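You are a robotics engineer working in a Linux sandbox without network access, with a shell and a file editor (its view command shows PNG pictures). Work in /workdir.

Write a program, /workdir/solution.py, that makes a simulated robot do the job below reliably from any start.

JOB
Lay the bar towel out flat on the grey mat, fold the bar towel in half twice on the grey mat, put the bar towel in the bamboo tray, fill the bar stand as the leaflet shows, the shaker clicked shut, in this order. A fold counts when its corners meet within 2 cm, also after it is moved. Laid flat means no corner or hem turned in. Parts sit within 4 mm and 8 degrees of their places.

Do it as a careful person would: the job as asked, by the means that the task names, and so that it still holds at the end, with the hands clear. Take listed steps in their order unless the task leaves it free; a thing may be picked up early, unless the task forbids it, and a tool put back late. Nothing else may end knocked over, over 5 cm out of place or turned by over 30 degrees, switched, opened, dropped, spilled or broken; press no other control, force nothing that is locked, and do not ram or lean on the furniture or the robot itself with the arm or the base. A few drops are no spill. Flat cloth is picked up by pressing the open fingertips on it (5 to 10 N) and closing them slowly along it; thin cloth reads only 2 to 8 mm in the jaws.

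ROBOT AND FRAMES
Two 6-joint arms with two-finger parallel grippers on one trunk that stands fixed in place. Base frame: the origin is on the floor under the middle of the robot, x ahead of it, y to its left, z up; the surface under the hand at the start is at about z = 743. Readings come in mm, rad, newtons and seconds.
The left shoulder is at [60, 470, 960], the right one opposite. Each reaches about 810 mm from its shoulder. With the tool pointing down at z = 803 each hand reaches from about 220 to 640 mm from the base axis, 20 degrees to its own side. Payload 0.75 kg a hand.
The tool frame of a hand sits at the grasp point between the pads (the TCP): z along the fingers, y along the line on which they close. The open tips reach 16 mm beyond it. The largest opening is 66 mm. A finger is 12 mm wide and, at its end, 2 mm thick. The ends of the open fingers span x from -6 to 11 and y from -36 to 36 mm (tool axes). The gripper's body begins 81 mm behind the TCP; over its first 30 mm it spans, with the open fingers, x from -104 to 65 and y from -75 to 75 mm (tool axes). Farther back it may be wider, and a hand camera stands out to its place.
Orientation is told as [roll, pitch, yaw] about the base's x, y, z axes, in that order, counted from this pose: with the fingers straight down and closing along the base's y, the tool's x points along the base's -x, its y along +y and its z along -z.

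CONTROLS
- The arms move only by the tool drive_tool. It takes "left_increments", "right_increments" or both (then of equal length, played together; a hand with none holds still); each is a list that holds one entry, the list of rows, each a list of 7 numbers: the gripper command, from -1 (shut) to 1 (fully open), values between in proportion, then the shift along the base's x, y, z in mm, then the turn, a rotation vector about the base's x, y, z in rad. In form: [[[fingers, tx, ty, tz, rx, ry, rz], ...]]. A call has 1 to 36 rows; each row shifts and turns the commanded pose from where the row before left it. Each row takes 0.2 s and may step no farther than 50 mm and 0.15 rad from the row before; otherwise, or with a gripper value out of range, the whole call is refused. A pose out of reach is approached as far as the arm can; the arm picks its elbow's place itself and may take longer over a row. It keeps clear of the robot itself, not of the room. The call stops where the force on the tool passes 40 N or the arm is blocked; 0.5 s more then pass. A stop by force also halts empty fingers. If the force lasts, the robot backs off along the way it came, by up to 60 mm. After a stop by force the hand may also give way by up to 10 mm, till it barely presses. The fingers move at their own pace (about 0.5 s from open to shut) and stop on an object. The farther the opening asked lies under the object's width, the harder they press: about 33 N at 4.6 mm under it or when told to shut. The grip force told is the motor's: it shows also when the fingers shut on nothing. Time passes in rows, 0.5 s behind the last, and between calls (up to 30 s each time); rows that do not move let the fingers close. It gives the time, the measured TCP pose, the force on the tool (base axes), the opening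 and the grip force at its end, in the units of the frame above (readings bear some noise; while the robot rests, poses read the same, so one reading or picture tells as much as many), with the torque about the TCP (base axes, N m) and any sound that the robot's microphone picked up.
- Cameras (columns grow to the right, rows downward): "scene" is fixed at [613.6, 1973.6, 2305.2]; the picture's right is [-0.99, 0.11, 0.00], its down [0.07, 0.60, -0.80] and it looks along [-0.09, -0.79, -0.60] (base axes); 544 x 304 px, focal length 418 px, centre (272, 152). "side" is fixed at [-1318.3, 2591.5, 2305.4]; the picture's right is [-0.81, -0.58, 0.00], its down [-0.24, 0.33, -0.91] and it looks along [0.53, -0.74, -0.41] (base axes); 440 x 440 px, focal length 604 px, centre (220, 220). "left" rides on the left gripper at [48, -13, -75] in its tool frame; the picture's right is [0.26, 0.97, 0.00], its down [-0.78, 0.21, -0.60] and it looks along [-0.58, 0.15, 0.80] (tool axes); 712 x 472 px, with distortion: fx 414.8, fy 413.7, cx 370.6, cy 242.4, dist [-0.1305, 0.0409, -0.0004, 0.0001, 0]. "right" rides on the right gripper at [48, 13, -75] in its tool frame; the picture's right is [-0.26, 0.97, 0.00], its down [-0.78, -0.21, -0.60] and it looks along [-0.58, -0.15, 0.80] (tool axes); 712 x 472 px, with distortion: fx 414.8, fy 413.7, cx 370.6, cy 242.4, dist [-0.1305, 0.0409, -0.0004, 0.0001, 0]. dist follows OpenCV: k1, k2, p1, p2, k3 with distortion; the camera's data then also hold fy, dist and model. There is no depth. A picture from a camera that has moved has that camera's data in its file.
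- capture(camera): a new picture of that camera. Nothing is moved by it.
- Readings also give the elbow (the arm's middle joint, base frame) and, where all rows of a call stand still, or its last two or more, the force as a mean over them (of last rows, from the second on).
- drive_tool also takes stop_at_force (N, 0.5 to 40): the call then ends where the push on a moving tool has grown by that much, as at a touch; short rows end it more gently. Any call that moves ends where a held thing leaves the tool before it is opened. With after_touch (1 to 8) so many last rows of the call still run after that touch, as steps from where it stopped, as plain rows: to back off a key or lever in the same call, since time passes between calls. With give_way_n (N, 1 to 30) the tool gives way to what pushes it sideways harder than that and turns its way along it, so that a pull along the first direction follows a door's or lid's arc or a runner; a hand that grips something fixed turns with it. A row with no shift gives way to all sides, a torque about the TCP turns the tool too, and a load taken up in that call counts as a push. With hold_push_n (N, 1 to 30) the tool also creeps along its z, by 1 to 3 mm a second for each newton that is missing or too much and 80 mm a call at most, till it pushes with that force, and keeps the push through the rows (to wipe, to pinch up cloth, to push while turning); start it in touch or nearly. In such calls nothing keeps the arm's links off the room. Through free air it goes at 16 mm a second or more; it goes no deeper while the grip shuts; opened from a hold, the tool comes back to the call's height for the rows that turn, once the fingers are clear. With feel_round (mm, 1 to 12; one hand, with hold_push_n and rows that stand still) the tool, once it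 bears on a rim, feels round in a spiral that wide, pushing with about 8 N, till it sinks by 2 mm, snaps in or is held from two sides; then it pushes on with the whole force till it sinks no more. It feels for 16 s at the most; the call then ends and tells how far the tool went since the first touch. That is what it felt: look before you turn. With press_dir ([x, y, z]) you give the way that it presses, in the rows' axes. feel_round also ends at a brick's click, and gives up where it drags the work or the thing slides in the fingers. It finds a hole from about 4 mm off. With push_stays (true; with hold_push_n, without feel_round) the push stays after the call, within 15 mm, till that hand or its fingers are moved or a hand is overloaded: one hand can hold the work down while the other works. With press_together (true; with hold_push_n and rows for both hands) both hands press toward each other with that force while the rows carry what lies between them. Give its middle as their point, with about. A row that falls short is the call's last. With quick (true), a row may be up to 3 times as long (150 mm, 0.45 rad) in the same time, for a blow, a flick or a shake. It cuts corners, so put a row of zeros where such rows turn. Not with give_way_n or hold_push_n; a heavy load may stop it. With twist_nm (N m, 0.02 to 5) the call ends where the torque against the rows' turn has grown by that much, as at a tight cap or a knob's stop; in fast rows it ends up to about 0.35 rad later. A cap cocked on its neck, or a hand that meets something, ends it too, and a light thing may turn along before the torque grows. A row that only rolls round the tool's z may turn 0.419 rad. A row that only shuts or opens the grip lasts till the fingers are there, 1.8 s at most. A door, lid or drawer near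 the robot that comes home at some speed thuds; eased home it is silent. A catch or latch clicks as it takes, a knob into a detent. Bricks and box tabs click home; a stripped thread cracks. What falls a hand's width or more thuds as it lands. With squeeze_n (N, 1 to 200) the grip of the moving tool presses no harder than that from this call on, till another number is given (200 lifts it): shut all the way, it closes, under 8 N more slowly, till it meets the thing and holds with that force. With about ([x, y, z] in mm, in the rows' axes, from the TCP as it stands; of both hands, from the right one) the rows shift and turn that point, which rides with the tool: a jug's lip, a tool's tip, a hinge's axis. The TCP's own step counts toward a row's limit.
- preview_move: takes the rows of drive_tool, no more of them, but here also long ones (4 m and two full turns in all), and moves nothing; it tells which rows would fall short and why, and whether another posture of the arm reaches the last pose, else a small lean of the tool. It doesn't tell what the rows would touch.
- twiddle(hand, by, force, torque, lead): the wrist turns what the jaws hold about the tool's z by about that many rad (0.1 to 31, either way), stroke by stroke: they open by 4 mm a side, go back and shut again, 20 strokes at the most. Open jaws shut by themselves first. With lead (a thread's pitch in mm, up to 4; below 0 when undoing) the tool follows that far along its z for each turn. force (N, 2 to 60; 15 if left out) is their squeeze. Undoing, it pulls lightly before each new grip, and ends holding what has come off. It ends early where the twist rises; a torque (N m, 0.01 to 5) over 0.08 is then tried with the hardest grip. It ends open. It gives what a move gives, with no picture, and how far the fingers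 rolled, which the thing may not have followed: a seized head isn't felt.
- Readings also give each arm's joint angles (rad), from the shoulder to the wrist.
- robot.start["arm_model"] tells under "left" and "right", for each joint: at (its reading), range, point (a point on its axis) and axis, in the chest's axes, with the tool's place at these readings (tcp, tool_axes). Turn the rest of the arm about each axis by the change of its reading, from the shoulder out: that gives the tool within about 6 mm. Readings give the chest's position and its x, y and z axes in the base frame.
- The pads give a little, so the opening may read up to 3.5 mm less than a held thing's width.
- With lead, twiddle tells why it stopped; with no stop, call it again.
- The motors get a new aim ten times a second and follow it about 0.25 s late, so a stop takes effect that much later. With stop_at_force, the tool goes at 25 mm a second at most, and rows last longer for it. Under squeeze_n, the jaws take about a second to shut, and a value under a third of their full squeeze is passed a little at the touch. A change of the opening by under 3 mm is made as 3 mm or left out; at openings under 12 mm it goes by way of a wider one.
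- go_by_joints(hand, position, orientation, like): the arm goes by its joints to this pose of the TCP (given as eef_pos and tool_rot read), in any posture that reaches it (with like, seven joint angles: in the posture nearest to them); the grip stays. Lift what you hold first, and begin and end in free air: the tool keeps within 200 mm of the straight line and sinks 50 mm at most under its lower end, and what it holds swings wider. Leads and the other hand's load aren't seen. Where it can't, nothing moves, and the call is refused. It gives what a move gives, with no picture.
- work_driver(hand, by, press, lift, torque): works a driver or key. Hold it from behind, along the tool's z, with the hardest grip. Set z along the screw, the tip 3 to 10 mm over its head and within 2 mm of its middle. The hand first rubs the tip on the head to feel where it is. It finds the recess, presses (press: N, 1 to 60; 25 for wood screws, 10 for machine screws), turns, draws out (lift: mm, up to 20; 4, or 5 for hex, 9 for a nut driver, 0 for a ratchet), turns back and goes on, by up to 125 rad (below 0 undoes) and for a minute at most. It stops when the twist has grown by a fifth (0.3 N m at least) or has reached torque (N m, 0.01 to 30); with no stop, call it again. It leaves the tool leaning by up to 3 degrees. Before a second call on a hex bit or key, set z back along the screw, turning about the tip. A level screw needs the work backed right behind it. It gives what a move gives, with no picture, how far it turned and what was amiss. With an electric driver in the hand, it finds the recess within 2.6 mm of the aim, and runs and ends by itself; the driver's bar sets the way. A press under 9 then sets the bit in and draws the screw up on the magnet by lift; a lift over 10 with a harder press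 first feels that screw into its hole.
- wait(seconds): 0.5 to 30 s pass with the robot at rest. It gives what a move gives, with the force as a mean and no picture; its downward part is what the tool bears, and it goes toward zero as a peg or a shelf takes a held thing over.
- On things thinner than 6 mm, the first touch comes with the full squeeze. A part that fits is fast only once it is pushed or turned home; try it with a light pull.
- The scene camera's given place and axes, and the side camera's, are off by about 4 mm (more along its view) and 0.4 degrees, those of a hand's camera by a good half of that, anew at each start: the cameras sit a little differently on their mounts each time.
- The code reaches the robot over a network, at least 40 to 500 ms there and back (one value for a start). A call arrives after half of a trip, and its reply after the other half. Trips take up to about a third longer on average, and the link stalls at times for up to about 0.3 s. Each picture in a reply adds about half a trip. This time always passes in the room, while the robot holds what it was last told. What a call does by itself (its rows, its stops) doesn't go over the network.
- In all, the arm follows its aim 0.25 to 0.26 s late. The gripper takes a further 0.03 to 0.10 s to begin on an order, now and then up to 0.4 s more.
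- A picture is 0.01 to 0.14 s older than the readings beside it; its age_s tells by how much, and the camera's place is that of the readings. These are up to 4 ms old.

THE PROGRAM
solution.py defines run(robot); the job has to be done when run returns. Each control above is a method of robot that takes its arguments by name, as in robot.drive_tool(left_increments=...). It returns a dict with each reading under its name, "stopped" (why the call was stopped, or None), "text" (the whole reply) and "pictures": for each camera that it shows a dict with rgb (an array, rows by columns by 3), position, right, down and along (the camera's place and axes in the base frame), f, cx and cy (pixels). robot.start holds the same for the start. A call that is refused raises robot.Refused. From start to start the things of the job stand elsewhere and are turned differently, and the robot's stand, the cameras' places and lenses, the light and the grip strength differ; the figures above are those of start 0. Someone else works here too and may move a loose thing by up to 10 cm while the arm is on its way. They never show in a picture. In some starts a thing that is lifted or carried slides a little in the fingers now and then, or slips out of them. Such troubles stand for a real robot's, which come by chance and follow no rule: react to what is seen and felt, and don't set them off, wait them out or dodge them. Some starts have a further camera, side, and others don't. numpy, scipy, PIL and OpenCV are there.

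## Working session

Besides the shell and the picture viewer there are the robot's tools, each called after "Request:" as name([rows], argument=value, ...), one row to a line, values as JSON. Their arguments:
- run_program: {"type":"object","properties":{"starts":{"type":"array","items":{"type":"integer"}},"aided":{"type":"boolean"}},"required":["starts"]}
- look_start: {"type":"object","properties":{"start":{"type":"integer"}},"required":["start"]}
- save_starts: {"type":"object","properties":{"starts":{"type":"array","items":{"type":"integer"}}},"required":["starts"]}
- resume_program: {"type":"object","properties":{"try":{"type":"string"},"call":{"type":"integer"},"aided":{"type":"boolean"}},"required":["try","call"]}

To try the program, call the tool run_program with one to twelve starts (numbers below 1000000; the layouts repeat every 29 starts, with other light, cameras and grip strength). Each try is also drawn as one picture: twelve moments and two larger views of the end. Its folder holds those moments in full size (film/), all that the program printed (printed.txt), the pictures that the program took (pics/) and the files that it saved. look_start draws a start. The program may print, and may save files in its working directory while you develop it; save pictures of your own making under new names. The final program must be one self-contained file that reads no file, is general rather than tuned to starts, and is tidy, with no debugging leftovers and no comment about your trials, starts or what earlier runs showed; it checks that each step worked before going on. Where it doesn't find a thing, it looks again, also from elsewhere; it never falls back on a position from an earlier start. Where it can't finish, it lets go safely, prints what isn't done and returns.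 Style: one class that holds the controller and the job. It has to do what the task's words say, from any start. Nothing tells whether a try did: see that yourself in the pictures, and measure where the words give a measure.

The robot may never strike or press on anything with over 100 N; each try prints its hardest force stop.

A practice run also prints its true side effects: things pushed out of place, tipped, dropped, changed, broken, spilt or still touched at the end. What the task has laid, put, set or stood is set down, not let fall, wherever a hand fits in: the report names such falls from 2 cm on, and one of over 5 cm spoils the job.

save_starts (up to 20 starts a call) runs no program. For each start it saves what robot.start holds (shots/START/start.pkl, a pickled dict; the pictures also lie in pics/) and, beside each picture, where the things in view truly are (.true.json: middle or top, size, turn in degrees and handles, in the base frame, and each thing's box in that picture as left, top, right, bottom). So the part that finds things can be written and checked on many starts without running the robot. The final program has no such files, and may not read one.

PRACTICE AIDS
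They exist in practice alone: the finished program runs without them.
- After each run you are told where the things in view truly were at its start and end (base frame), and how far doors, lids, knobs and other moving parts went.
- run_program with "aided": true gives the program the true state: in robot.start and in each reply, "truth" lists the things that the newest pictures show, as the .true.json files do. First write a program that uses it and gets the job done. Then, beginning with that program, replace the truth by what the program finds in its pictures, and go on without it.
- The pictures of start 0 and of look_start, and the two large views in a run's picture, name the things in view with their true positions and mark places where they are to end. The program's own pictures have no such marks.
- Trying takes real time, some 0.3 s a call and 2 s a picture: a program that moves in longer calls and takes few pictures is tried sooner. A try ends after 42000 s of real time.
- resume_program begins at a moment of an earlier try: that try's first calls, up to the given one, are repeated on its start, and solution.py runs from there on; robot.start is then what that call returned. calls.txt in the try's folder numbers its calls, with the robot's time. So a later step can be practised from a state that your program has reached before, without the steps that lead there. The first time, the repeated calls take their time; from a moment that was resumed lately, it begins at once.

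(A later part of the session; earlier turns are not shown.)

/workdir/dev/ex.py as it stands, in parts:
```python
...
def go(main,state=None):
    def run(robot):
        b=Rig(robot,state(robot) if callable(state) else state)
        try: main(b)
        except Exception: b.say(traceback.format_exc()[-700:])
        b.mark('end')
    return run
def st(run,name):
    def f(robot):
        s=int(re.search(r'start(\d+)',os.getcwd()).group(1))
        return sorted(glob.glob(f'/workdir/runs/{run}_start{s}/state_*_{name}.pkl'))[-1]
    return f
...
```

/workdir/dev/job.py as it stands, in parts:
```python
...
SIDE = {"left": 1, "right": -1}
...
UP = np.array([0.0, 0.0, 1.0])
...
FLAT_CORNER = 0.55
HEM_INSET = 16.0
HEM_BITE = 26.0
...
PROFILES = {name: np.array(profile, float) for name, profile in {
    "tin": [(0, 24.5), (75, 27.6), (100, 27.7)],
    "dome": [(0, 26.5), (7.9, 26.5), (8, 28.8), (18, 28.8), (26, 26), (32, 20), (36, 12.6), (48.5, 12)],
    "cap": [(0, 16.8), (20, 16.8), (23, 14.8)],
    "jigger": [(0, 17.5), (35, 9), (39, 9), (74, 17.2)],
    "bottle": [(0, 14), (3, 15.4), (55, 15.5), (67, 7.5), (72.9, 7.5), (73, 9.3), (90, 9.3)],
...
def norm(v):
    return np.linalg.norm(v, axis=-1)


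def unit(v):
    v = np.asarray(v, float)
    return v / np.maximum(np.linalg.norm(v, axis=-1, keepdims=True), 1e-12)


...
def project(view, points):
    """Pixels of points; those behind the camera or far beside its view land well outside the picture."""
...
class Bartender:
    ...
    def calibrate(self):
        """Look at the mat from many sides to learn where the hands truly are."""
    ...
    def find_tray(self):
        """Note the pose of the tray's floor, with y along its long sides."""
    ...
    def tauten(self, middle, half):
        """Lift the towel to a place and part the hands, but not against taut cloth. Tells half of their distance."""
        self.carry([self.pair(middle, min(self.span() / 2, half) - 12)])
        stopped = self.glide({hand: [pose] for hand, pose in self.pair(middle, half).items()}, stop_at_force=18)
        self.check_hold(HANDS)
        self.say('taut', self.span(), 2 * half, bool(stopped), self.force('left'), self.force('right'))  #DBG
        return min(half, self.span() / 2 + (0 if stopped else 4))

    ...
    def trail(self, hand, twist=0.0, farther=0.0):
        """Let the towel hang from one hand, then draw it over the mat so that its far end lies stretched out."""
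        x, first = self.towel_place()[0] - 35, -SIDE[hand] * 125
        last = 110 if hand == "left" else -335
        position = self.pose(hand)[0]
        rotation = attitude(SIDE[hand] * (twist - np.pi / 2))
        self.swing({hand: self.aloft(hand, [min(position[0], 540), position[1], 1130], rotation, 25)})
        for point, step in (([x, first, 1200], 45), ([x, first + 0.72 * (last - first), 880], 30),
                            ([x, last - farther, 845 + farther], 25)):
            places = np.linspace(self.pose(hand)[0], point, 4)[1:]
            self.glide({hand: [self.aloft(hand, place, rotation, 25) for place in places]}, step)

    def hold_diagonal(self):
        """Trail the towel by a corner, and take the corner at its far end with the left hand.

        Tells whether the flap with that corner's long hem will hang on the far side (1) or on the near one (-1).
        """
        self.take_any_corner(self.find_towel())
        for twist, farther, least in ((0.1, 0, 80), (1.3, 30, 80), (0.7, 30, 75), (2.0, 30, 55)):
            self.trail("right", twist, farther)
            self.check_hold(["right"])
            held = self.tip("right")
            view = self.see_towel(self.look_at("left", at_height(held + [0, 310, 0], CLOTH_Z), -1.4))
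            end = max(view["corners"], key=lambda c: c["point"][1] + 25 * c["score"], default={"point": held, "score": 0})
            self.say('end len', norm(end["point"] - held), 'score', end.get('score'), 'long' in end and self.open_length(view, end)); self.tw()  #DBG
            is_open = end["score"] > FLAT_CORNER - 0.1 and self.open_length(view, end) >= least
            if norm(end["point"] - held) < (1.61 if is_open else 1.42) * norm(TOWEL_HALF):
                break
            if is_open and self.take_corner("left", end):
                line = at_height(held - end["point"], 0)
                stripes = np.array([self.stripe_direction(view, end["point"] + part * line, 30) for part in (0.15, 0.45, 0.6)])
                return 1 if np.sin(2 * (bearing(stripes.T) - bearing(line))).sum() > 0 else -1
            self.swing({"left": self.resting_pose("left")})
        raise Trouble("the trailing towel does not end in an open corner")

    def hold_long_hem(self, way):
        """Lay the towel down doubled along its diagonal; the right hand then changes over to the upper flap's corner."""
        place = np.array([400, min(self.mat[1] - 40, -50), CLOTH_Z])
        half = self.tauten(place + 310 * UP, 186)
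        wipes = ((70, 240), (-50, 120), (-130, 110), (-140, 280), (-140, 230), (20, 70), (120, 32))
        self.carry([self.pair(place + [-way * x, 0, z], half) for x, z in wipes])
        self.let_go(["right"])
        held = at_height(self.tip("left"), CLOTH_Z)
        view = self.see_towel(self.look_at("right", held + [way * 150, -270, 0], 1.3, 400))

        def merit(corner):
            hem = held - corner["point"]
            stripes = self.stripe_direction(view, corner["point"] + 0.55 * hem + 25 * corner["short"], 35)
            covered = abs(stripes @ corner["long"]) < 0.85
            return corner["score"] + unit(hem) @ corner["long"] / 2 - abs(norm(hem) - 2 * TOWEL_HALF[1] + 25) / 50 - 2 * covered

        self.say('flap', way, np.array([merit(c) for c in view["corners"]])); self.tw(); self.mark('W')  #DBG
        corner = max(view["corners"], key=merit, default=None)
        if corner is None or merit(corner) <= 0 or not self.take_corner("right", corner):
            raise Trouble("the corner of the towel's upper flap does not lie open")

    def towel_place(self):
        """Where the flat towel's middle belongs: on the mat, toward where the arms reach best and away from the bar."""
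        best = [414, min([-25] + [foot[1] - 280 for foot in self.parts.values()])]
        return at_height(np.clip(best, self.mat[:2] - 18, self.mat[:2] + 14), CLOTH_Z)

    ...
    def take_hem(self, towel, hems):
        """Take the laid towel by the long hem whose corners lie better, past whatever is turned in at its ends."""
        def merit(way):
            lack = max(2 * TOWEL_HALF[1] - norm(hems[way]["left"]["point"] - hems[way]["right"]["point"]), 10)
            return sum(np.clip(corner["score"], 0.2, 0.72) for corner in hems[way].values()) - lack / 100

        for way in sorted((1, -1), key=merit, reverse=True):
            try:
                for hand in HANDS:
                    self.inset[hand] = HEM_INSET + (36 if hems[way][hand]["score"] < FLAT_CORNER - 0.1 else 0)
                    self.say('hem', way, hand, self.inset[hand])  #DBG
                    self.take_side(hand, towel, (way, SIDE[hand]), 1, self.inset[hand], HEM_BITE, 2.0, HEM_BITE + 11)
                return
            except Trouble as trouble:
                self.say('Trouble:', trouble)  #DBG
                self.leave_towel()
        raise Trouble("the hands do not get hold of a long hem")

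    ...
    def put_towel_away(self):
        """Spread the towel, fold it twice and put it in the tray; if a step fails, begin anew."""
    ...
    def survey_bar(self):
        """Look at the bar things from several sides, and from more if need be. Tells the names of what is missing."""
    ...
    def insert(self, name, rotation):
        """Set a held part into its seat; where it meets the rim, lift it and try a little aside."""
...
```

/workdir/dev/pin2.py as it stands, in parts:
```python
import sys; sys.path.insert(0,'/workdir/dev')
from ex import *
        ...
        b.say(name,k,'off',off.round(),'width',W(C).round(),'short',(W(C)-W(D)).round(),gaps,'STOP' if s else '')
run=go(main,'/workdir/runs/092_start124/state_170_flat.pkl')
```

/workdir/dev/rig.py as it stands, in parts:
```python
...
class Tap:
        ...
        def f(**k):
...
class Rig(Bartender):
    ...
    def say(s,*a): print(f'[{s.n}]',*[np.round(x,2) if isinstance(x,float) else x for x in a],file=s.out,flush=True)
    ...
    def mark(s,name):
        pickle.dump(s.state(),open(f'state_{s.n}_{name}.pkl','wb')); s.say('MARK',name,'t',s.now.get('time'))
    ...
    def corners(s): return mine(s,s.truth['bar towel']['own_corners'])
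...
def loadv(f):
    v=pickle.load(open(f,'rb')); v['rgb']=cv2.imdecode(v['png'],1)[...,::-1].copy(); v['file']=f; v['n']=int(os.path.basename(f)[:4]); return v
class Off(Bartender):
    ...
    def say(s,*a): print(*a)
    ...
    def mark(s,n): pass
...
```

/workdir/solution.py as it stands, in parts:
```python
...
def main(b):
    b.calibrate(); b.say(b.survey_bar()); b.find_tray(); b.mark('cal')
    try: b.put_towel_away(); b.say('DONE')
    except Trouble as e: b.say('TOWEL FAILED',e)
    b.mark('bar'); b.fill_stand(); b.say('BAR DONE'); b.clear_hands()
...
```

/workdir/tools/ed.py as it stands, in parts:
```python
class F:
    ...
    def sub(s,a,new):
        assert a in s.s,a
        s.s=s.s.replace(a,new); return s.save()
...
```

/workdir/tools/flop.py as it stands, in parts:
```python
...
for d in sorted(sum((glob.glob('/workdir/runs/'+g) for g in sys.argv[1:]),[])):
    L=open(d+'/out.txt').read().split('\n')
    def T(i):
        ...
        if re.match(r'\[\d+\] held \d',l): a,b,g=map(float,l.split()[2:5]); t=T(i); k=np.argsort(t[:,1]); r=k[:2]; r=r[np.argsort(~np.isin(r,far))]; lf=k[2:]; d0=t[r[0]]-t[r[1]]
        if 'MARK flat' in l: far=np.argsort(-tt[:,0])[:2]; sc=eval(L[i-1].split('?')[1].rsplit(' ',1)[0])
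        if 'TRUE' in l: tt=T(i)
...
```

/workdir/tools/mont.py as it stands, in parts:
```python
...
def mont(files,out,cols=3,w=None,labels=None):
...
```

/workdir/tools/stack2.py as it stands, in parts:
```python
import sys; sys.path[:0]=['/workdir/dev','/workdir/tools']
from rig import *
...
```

View /workdir/view/a.jpg

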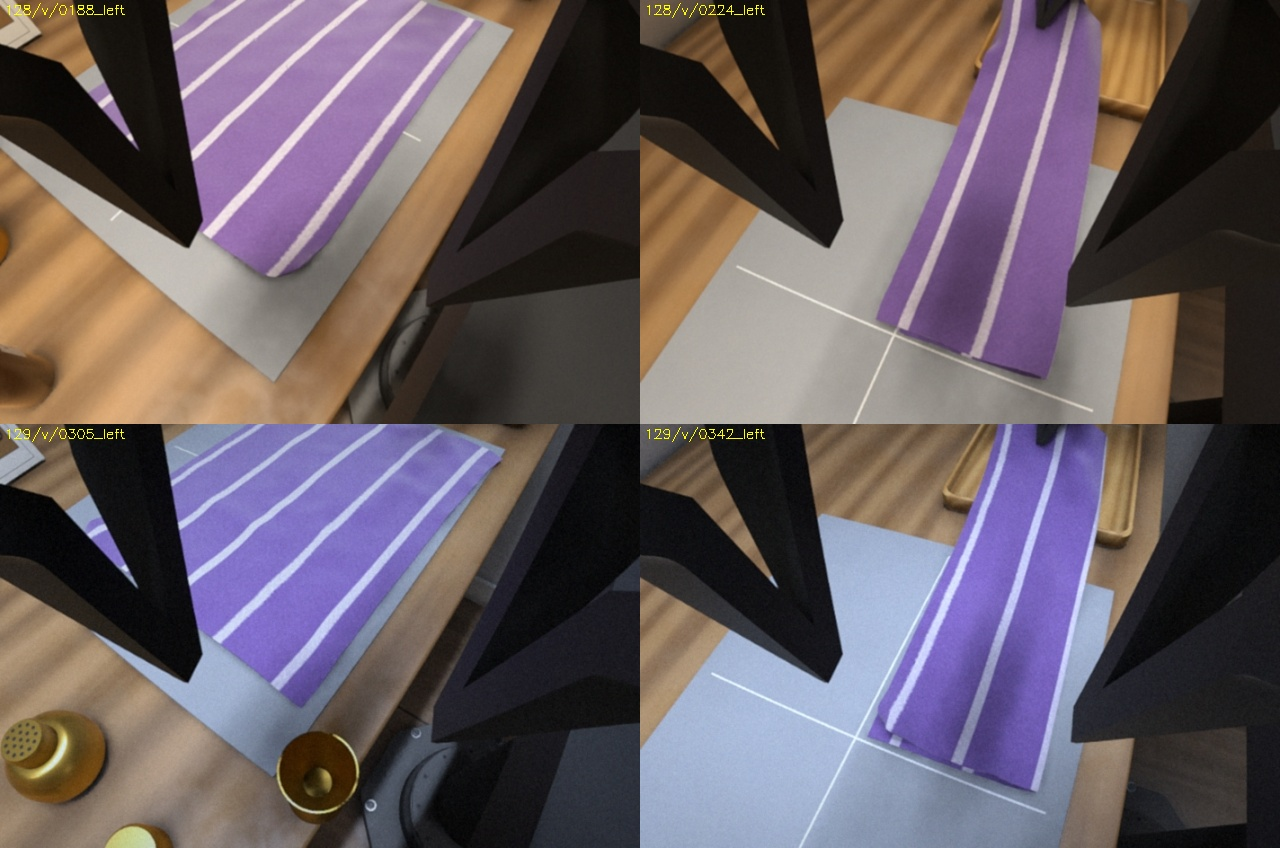

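```bash
cd /workdir && cat > tools/tips.py <<'E'
# tips.py GLOB.. : every inspection of a laid towel: per corner (nl nr fl fr) true index, score, true shortfall along diagonal, z
import sys,re,glob,numpy as np
for d in sorted(sum((glob.glob('/workdir/runs/'+g) for g in sys.argv[1:]),[])):
    L=open(d+'/out.txt').read().split('\n'); T=None
    def TT(l): return np.array(eval(l[l.index('[['):l.index(']]')+2]),float)
    for i,l in enumerate(L):
        if 'TRUE' in l: T=TT(l)
        if 'flat?' in l and T is not None:
            sc=eval(l.split('?')[1].rsplit(' ',1)[0]); off=float(l.split()[-1])
            if off>20: continue
            m=T.mean(0); idx=[int(((T-m)@[a,b,0]).argmax()) for a in(-1,1) for b in(1,-1)]
            def short(k):
                o=[j for j in range(4) if j!=k]; P=T[:,:2]; opp=(k+2)%4; p=P[(k+1)%4]+P[(k+3)%4]-P[opp]; u=(p-P[opp]); u/=np.linalg.norm(u); return 463.6-np.linalg.norm(P[k]-P[opp])
            s='%-8s%4s '%(d[15:].replace('start',''),l[1:l.index(']')])+' '.join('c%d:%3d z%-2d'%(k,c,T[k,2]) for k,c in zip(idx,sc))+' dg02 %2d dg13 %2d'%(short(0),short(1))
            if 'MARK flat' in L[i+1]:
                j=next((j for j in range(i,len(L)) if 'MARK f1' in L[j]),None)
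                if j: t=TT(next(x for x in L[j:] if 'TRUE' in x)); s+=' F1 L%s R%s'%((t[idx[2]]-t[idx[0]])[:2].astype(int).tolist(),(t[idx[3]]-t[idx[1]])[:2].astype(int).tolist())
            print(s)
E
python3 tools/tips.py '089_*' '090_*' '092_*' '097_*'
```

```text
89_74    139 c1: 83 z1  c2: 86 z1  c0: 85 z1  c3: 78 z2  dg02  4 dg13 -2 F1 L[3, -1] R[0, -1]
89_74    262 c0: 78 z1  c3: 81 z1  c1: 81 z1  c2: 81 z1  dg02 -5 dg13  2 F1 L[3, -10] R[0, -9]
89_75    129 c1:-20 z11 c2: 72 z1  c0: 81 z1  c3: 83 z1  dg02  3 dg13 14 F1 L[3, 3] R[0, -3]
89_75    305 c3: 87 z4  c0: 80 z1  c2: 85 z1  c1: 77 z10 dg02  0 dg13  9 F1 L[4, 1] R[-2, 3]
89_76    122 c1: 86 z2  c2: 86 z1  c0: 84 z1  c3: 85 z1  dg02 -2 dg13  0 F1 L[2, 1] R[-1, 1]
89_76    252 c0: 87 z6  c3: 68 z15 c1: 78 z1  c2: 86 z2  dg02 -3 dg13 24
89_76    314 c0: 83 z4  c3: 79 z6  c1: 64 z1  c2: 83 z1  dg02 -3 dg13  5 F1 L[2, -11] R[1, -7]
89_77    138 c1: 85 z1  c2: 80 z2  c0: 87 z1  c3: 81 z1  dg02  0 dg13 -1 F1 L[2, -3] R[-1, -2]
89_77    323 c0: 86 z1  c3: 12 z11 c1: 82 z9  c2: 81 z1  dg02  0 dg13 15 F1 L[2, -10] R[3, -20]
89_89    123 c1: 83 z2  c2: 86 z1  c0: 83 z1  c3: 82 z1  dg02  0 dg13 -3 F1 L[2, -1] R[0, -2]
89_89    348 c2: 81 z5  c1: 85 z1  c3: 76 z1  c0: 82 z4  dg02 -2 dg13  5 F1 L[-1, 1] R[-1, -5]
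89_92    338 c0: 55 z1  c3: 78 z12 c1: 59 z10 c2: 80 z1  dg02  5 dg13 16
89_92    368 c0: 78 z1  c3: 69 z15 c1: 62 z10 c2: 87 z1  dg02  5 dg13 22
89_92    400 c1: 83 z2  c2: 86 z6  c0: 83 z1  c3: 82 z1  dg02  0 dg13  7 F1 L[0, 1] R[-1, 1]
89_93    123 c1: 72 z1  c2: 77 z3  c0: 83 z1  c3: 78 z1  dg02 -3 dg13  5 F1 L[4, 3] R[0, 0]
89_93    325 c3: 31 z1  c0: 52 z1  c2: 80 z2  c1: 47 z13 dg02 12 dg13 17 F1 L[6, 2] R[-6, 0]
89_94    121 c1: 84 z2  c2: 89 z1  c0: 79 z1  c3: 80 z2  dg02  0 dg13 -1 F1 L[1, 3] R[-2, 1]
89_94    259 c3: 86 z8  c0: 83 z3  c2: 78 z1  c1: 81 z1  dg02  5 dg13 -3 F1 L[1, -5] R[0, 0]
89_95    192 c2: 34 z7  c1: 77 z14 c3: 78 z7  c0: 81 z1  dg02  0 dg13 19
89_95    224 c3: 50 z1  c0: 83 z2  c2: 83 z5  c1: 60 z1  dg02 -4 dg13 24 F1 L[2, 4] R[2, 4]
89_98    129 c1: 87 z1  c2: 79 z3  c0: 81 z1  c3: 81 z1  dg02  5 dg13 -1 F1 L[2, -4] R[1, -5]
89_98    206 c1: 84 z2  c2: 84 z5  c0: 78 z1  c3: 77 z5  dg02  6 dg13 -3 F1 L[-4, -4] R[1, -1]
90_100   188 c1: 85 z1  c2: 68 z1  c0: 83 z1  c3: 77 z1  dg02  4 dg13 -5 F1 L[2, -3] R[-1, -3]
90_101   121 c0: 69 z8  c3: 88 z7  c1: 78 z10 c2: 79 z1  dg02 -3 dg13  9 F1 L[-2, -18] R[-18, -13]
90_102   493 c3: 79 z1  c0: 82 z1  c2: 77 z14 c1: 82 z3  dg02 13 dg13  0 F1 L[3, -5] R[2, -1]
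90_103   122 c1: 80 z3  c2: 80 z1  c0: 82 z1  c3: 83 z1  dg02  2 dg13  1 F1 L[-35, 11] R[4, 10]
90_103   253 c3: 74 z3  c0: 56 z1  c2: 87 z1  c1: 80 z1  dg02  0 dg13 14 F1 L[1, 5] R[-1, 8]
90_104   121 c1: 83 z4  c2: 79 z3  c0: 83 z1  c3: 83 z1  dg02  5 dg13  1 F1 L[1, 0] R[1, -4]
90_87    181 c0: 56 z9  c3: 84 z8  c1: 82 z1  c2: 85 z5  dg02  1 dg13 25
90_87    213 c1: 25 z16 c2: 86 z3  c0: 82 z1  c3: 83 z1  dg02 -1 dg13 19 F1 L[1, 1] R[0, 9]
90_88    127 c1: 76 z6  c2: 78 z3  c0: 82 z1  c3: 79 z1  dg02  0 dg13  2 F1 L[2, 2] R[2, 3]
90_90    296 c3: 87 z2  c0: 85 z1  c2: 83 z2  c1: 80 z1  dg02 -2 dg13  6 F1 L[-1, 1] R[1, 4]
90_91    120 c1: 85 z1  c2: 53 z2  c0: 86 z1  c3: 86 z1  dg02  6 dg13 -1 F1 L[3, -1] R[1, -2]
90_96    121 c1: 84 z2  c2: 68 z2  c0: 87 z1  c3: 81 z1  dg02  4 dg13  0 F1 L[-22, 5] R[-1, 4]
90_97    123 c1: 76 z7  c2: 62 z1  c0: 85 z1  c3: 82 z1  dg02  2 dg13  2 F1 L[2, -1] R[0, -1]
90_99    152 c3: 80 z11 c0: 79 z1  c2: 82 z4  c1: 87 z1  dg02  2 dg13  1 F1 L[0, 7] R[0, 9]
92_105   128 c1: 83 z1  c2: 84 z1  c0: 81 z1  c3: 78 z1  dg02  0 dg13  3 F1 L[-1, 3] R[1, 3]
92_106   121 c1:  7 z8  c2: 80 z1  c0: 88 z3  c3: 84 z1  dg02  8 dg13 15 F1 L[7, 3] R[-2, -4]
92_116   122 c1: 84 z3  c2: 85 z1  c0: 78 z1  c3: 79 z1  dg02 -1 dg13  0 F1 L[4, -2] R[0, -1]
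92_117   127 c1: 84 z2  c2: 83 z1  c0: 82 z1  c3: 82 z1  dg02  4 dg13  0 F1 L[2, 0] R[0, 1]
92_118   121 c1: 84 z1  c2: 85 z1  c0: 85 z1  c3: 80 z1  dg02  0 dg13 -1 F1 L[1, 9] R[37, 12]
92_118   317 c1: 87 z1  c2: 84 z1  c0: 81 z1  c3: 86 z10 dg02  0 dg13  5 F1 L[8, 0] R[1, 4]
92_119   161 c3: 76 z2  c0: 82 z1  c2: 82 z1  c1: 85 z1  dg02  1 dg13  3 F1 L[5, -4] R[0, 0]
92_120   122 c1: 84 z2  c2: 52 z2  c0: 82 z1  c3: 82 z1  dg02  8 dg13  3 F1 L[3, 2] R[0, -1]
92_121   151 c1: 43 z1  c2: 83 z1  c0: 80 z4  c3: 82 z1  dg02  4 dg13  9 F1 L[6, 2] R[-1, 0]
92_122   196 c3: 83 z9  c0: 76 z1  c2: 83 z4  c1: 84 z1  dg02  4 dg13  0 F1 L[2, -3] R[-1, -2]
92_123   121 c1: 87 z1  c2: 64 z1  c0: 83 z1  c3: 85 z1  dg02  6 dg13  0 F1 L[4, -1] R[2, -2]
92_124   170 c3: 81 z3  c0: 87 z2  c2: 83 z11 c1: 86 z1  dg02  8 dg13 -3 F1 L[-23, 3] R[2, 5]
92_124   412 c0: 79 z6  c3: 23 z9  c1: 87 z1  c2: 72 z21 dg02  8 dg13 19 F1 L[2, -3] R[-2, -1]
92_125   143 c1: 84 z1  c2: 84 z1  c0: 79 z1  c3: 80 z1  dg02  2 dg13 -1 F1 L[2, -1] R[2, 0]
97_126   131 c1: 70 z3  c2: 45 z3  c0: 84 z1  c3: 81 z1  dg02 10 dg13 20 F1 L[4, 4] R[-1, 0]
97_127   122 c1: 82 z3  c2: 61 z5  c0: 87 z1  c3: 81 z1  dg02  6 dg13  2 F1 L[3, 0] R[1, -2]
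97_128   194 c1: 31 z1  c2: 84 z3  c0: 81 z1  c3: 78 z4  dg02 -2 dg13 13 F1 L[16, 18] R[-2, 3]
97_129   280 c1: 35 z10 c2: 74 z1  c0: 89 z1  c3: 82 z9  dg02  1 dg13 27
97_129   311 c0: 81 z1  c3: 87 z0  c1: 80 z1  c2: 80 z1  dg02 -2 dg13  8 F1 L[-12, -14] R[0, -2]
97_130   299 c3: 85 z1  c0: 87 z1  c2: 81 z1  c1: 83 z1  dg02  2 dg13  1 F1 L[-2, -2] R[2, 1]
97_131   333 c1: 83 z1  c2: 73 z8  c0: 77 z1  c3: 42 z3  dg02  7 dg13  9 F1 L[2, -3] R[-1, 7]
97_132   140 c1: 87 z5  c2: 79 z6  c0: 84 z1  c3: 81 z1  dg02 -3 dg13  3 F1 L[4, 1] R[1, 5]
97_133   134 c1: 83 z1  c2: 84 z1  c0: 84 z4  c3: 79 z1  dg02  0 dg13 -2 F1 L[1, -2] R[-1, -2]
97_134   123 c1: 41 z9  c2: 85 z1  c0: 85 z1  c3: 82 z1  dg02  3 dg13 12
97_134   155 c0: 19 z6  c3: 89 z3  c1: 80 z1  c2: 81 z1  dg02 -2 dg13 17
97_134   187 c1:-21 z16 c2: 79 z1  c0: 80 z1  c3: 84 z1  dg02 -4 dg13 27
97_134   229 c0: 80 z5  c3: 66 z6  c1: 72 z1  c2: 82 z1  dg02  9 dg13 14
97_134   261 c1: -7 z11 c2: 71 z1  c0: 84 z1  c3: 65 z3  dg02  9 dg13 25
97_134   293 c0: 80 z2  c3:-17 z13 c1: 83 z1  c2: 80 z4  dg02  2 dg13 21
97_134   346 c2: 78 z1  c1: 70 z-2 c3: 75 z13 c0: 84 z4  dg02  2 dg13 25 F1 L[-3, -9] R[4, -8]
97_135   122 c1: 82 z3  c2: 82 z1  c0: 82 z1  c3: 84 z1  dg02  0 dg13  0 F1 L[5, -2] R[-1, -2]
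97_135   889 c2: 84 z5  c1: 82 z7  c3:-100 z19 c0: 78 z4  dg02 -1 dg13 23 F1 L[-9, -22] R[-1, -3]
97_145   122 c1: 82 z1  c2: 82 z1  c0: 81 z1  c3: 82 z1  dg02  8 dg13  0 F1 L[2, -5] R[0, -5]
97_146   122 c1: 85 z3  c2: 58 z13 c0: 87 z1  c3: 81 z1  dg02 18 dg13  6 F1 L[1, 6] R[3, -2]
```

```bash
cd /workdir && cat > tools/tipv.py <<'E'
# tipv.py run_start:call:k ... crop around true corner k (nl nr fl fr = 0..3) in the inspection that ends at call
import sys; sys.path[:0]=['/workdir/dev','/workdir/tools']
from rig import *; from mont import mont
ims=[];L=[]
for a in sys.argv[1:]:
    r,n,k=a.split(':'); r='/workdir/runs/'+r.zfill(len(r)+3-r.index('_')).replace('_','_start'); n=int(n); k=int(k)
    fs=[f for f in sorted(glob.glob(r+'/v/*')) if int(f.split('/')[-1][:4])<=n]; v=loadv(fs[-4+k]); b=Off(r); b.truth=v['truth']; T=b.corners()
    i=((T-T.mean(0))@[(-1,-1,1,1)[k],(1,-1,1,-1)[k],0]).argmax(); c=T[i]+unit(T.mean(0)-T[i])*20
    u=project(v,c[None])[0].astype(int); im=cv2.copyMakeBorder(v['rgb'][...,::-1].copy(),100,100,100,100,0)
    p=project(v,T[i][None])[0]+100; cv2.circle(im,tuple(p.astype(int)),1,(0,255,0),-1)
    ims.append(cv2.resize(im[u[1]+30:u[1]+170,u[0]+30:u[0]+170][::-1,::-1],None,fx=2,fy=2,interpolation=cv2.INTER_CUBIC)); L.append(a+' c%d'%i)
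mont(ims,'/workdir/view/a.jpg',5,260,L)
E
python3 tools/tipv.py 97_134:123:0 97_134:155:0 97_134:155:1 97_134:187:0 97_134:229:1 97_134:261:0 97_134:293:1 97_134:346:1 97_134:346:2 97_126:131:0 97_126:131:1 97_126:131:3 97_129:280:0 97_129:311:2 97_128:194:0 92_106:121:0 92_121:151:0 90_87:213:0 89_75:129:0 97_146:122:1
```

```text
(no output)
```

View /workdir/view/a.jpg

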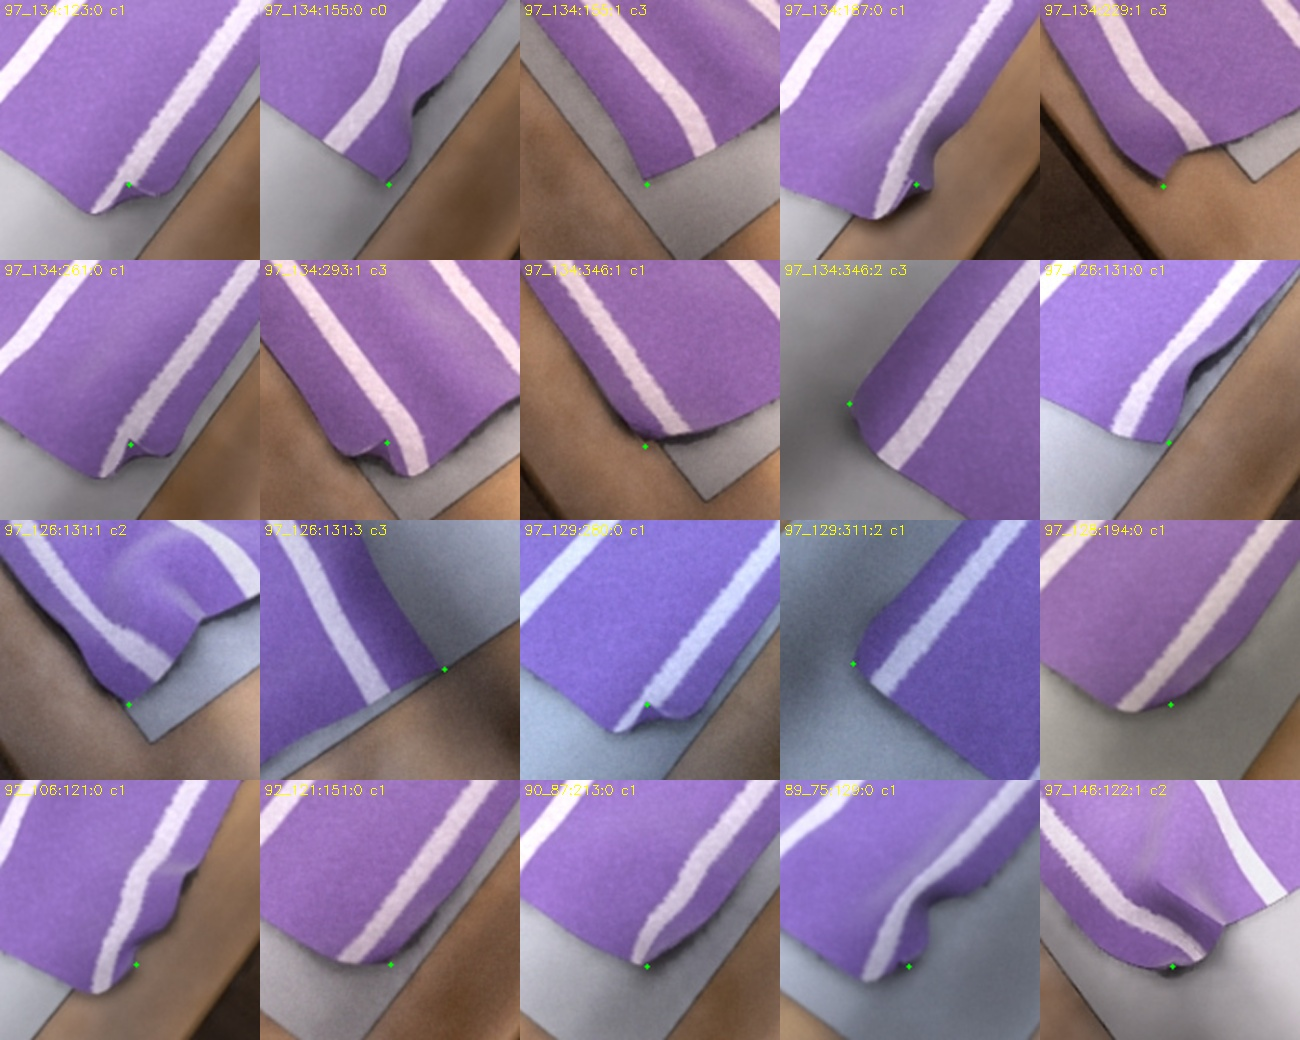

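```bash
cd /workdir && grep -n "def height\|PROFILES\[name\]\[-1" src/*.py | head -5; python3 - <<'E'
import sys; sys.path.insert(0,'tools')
from ed import F
f=F('40_towel.py')
f.sub('''        """Let the towel hang from one hand, then draw it over the mat so that its far end lies stretched out."""
        x, first = self.towel_place()[0] - 35, -SIDE[hand] * 125
        last = 110 if hand == "left" else -335
''','''        """Let the towel hang from one hand, clear of the bar parts, and draw it over the mat till it lies stretched out."""
        x = self.towel_place()[0] - 35
        limit = min([125] + [foot[1] - np.sqrt(max((100 + 0.6 * PROFILES[name][-1, 0]) ** 2 - (foot[0] - x) ** 2, 0))
                             for name, foot in self.parts.items()])
        first, last = (-125, limit - 15) if hand == "left" else (limit, limit - 460)
''')
f.sub("(([x, first, 1200], 45),","(([x, first, 1200], 35),")
f.sub("half = self.tauten(place + 310 * UP, 186)","half = self.tauten(place + 310 * UP, 192 - 0.4 * HEM_INSET)")
f.sub('''HEM_INSET + (36 if hems[way][hand]["score"] < FLAT_CORNER - 0.1 else 0)''','''52 if hems[way][hand]["score"] < FLAT_CORNER - 0.1 else HEM_INSET''')
f.sub("(2.0, 30, 55))","(2.0, 30, 65))")
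F('00_head.py').sub("HEM_INSET = 16.0","HEM_INSET = 32.0")
E
cat > dev/lays.py <<'E'
import sys; sys.path.insert(0,'/workdir/dev')
from ex import *
import job
job.TOWEL_TRIES=1; job.SPREAD_TRIES=7
def main(b):
    if b.start_no%2: job.slow_closing=lambda o: np.r_[[o]*6,np.arange(o-4,7,-4),0,0]
    flat=b.lies_flat; n=[0]
    def lf(*a):
        n[0]+=1; return flat(*a) and n[0]>=3
    b.lies_flat=lf; st=b.state; b.state=lambda:{k:v for k,v in st().items() if not callable(v)}
    b.calibrate(); b.say(b.survey_bar()); b.find_tray(); b.mark('cal')
    try: b.put_towel_away(); b.say('DONE')
    except Trouble as e: b.say('TOWEL FAILED',e)
run=go(main)
E
python3 tools/build.py && cp dev/lays.py solution.py
```

```text
src/50_bar_vision.py:136:        self.say('held', near[0] * [1, 1, 1, 57, 57], near[1], far[0] * [1, 1, 1, 57, 57], far[1], self.off(name, placed(tool, placed(self.held, PROFILES[name][-1, 0] / 2 * UP)) - PROFILES[name][-1, 0] / 2 * UP), 57 * (tool[1] @ self.held[1])[:2, 2], self.tr(name).get('tilt'))  #DBG
```

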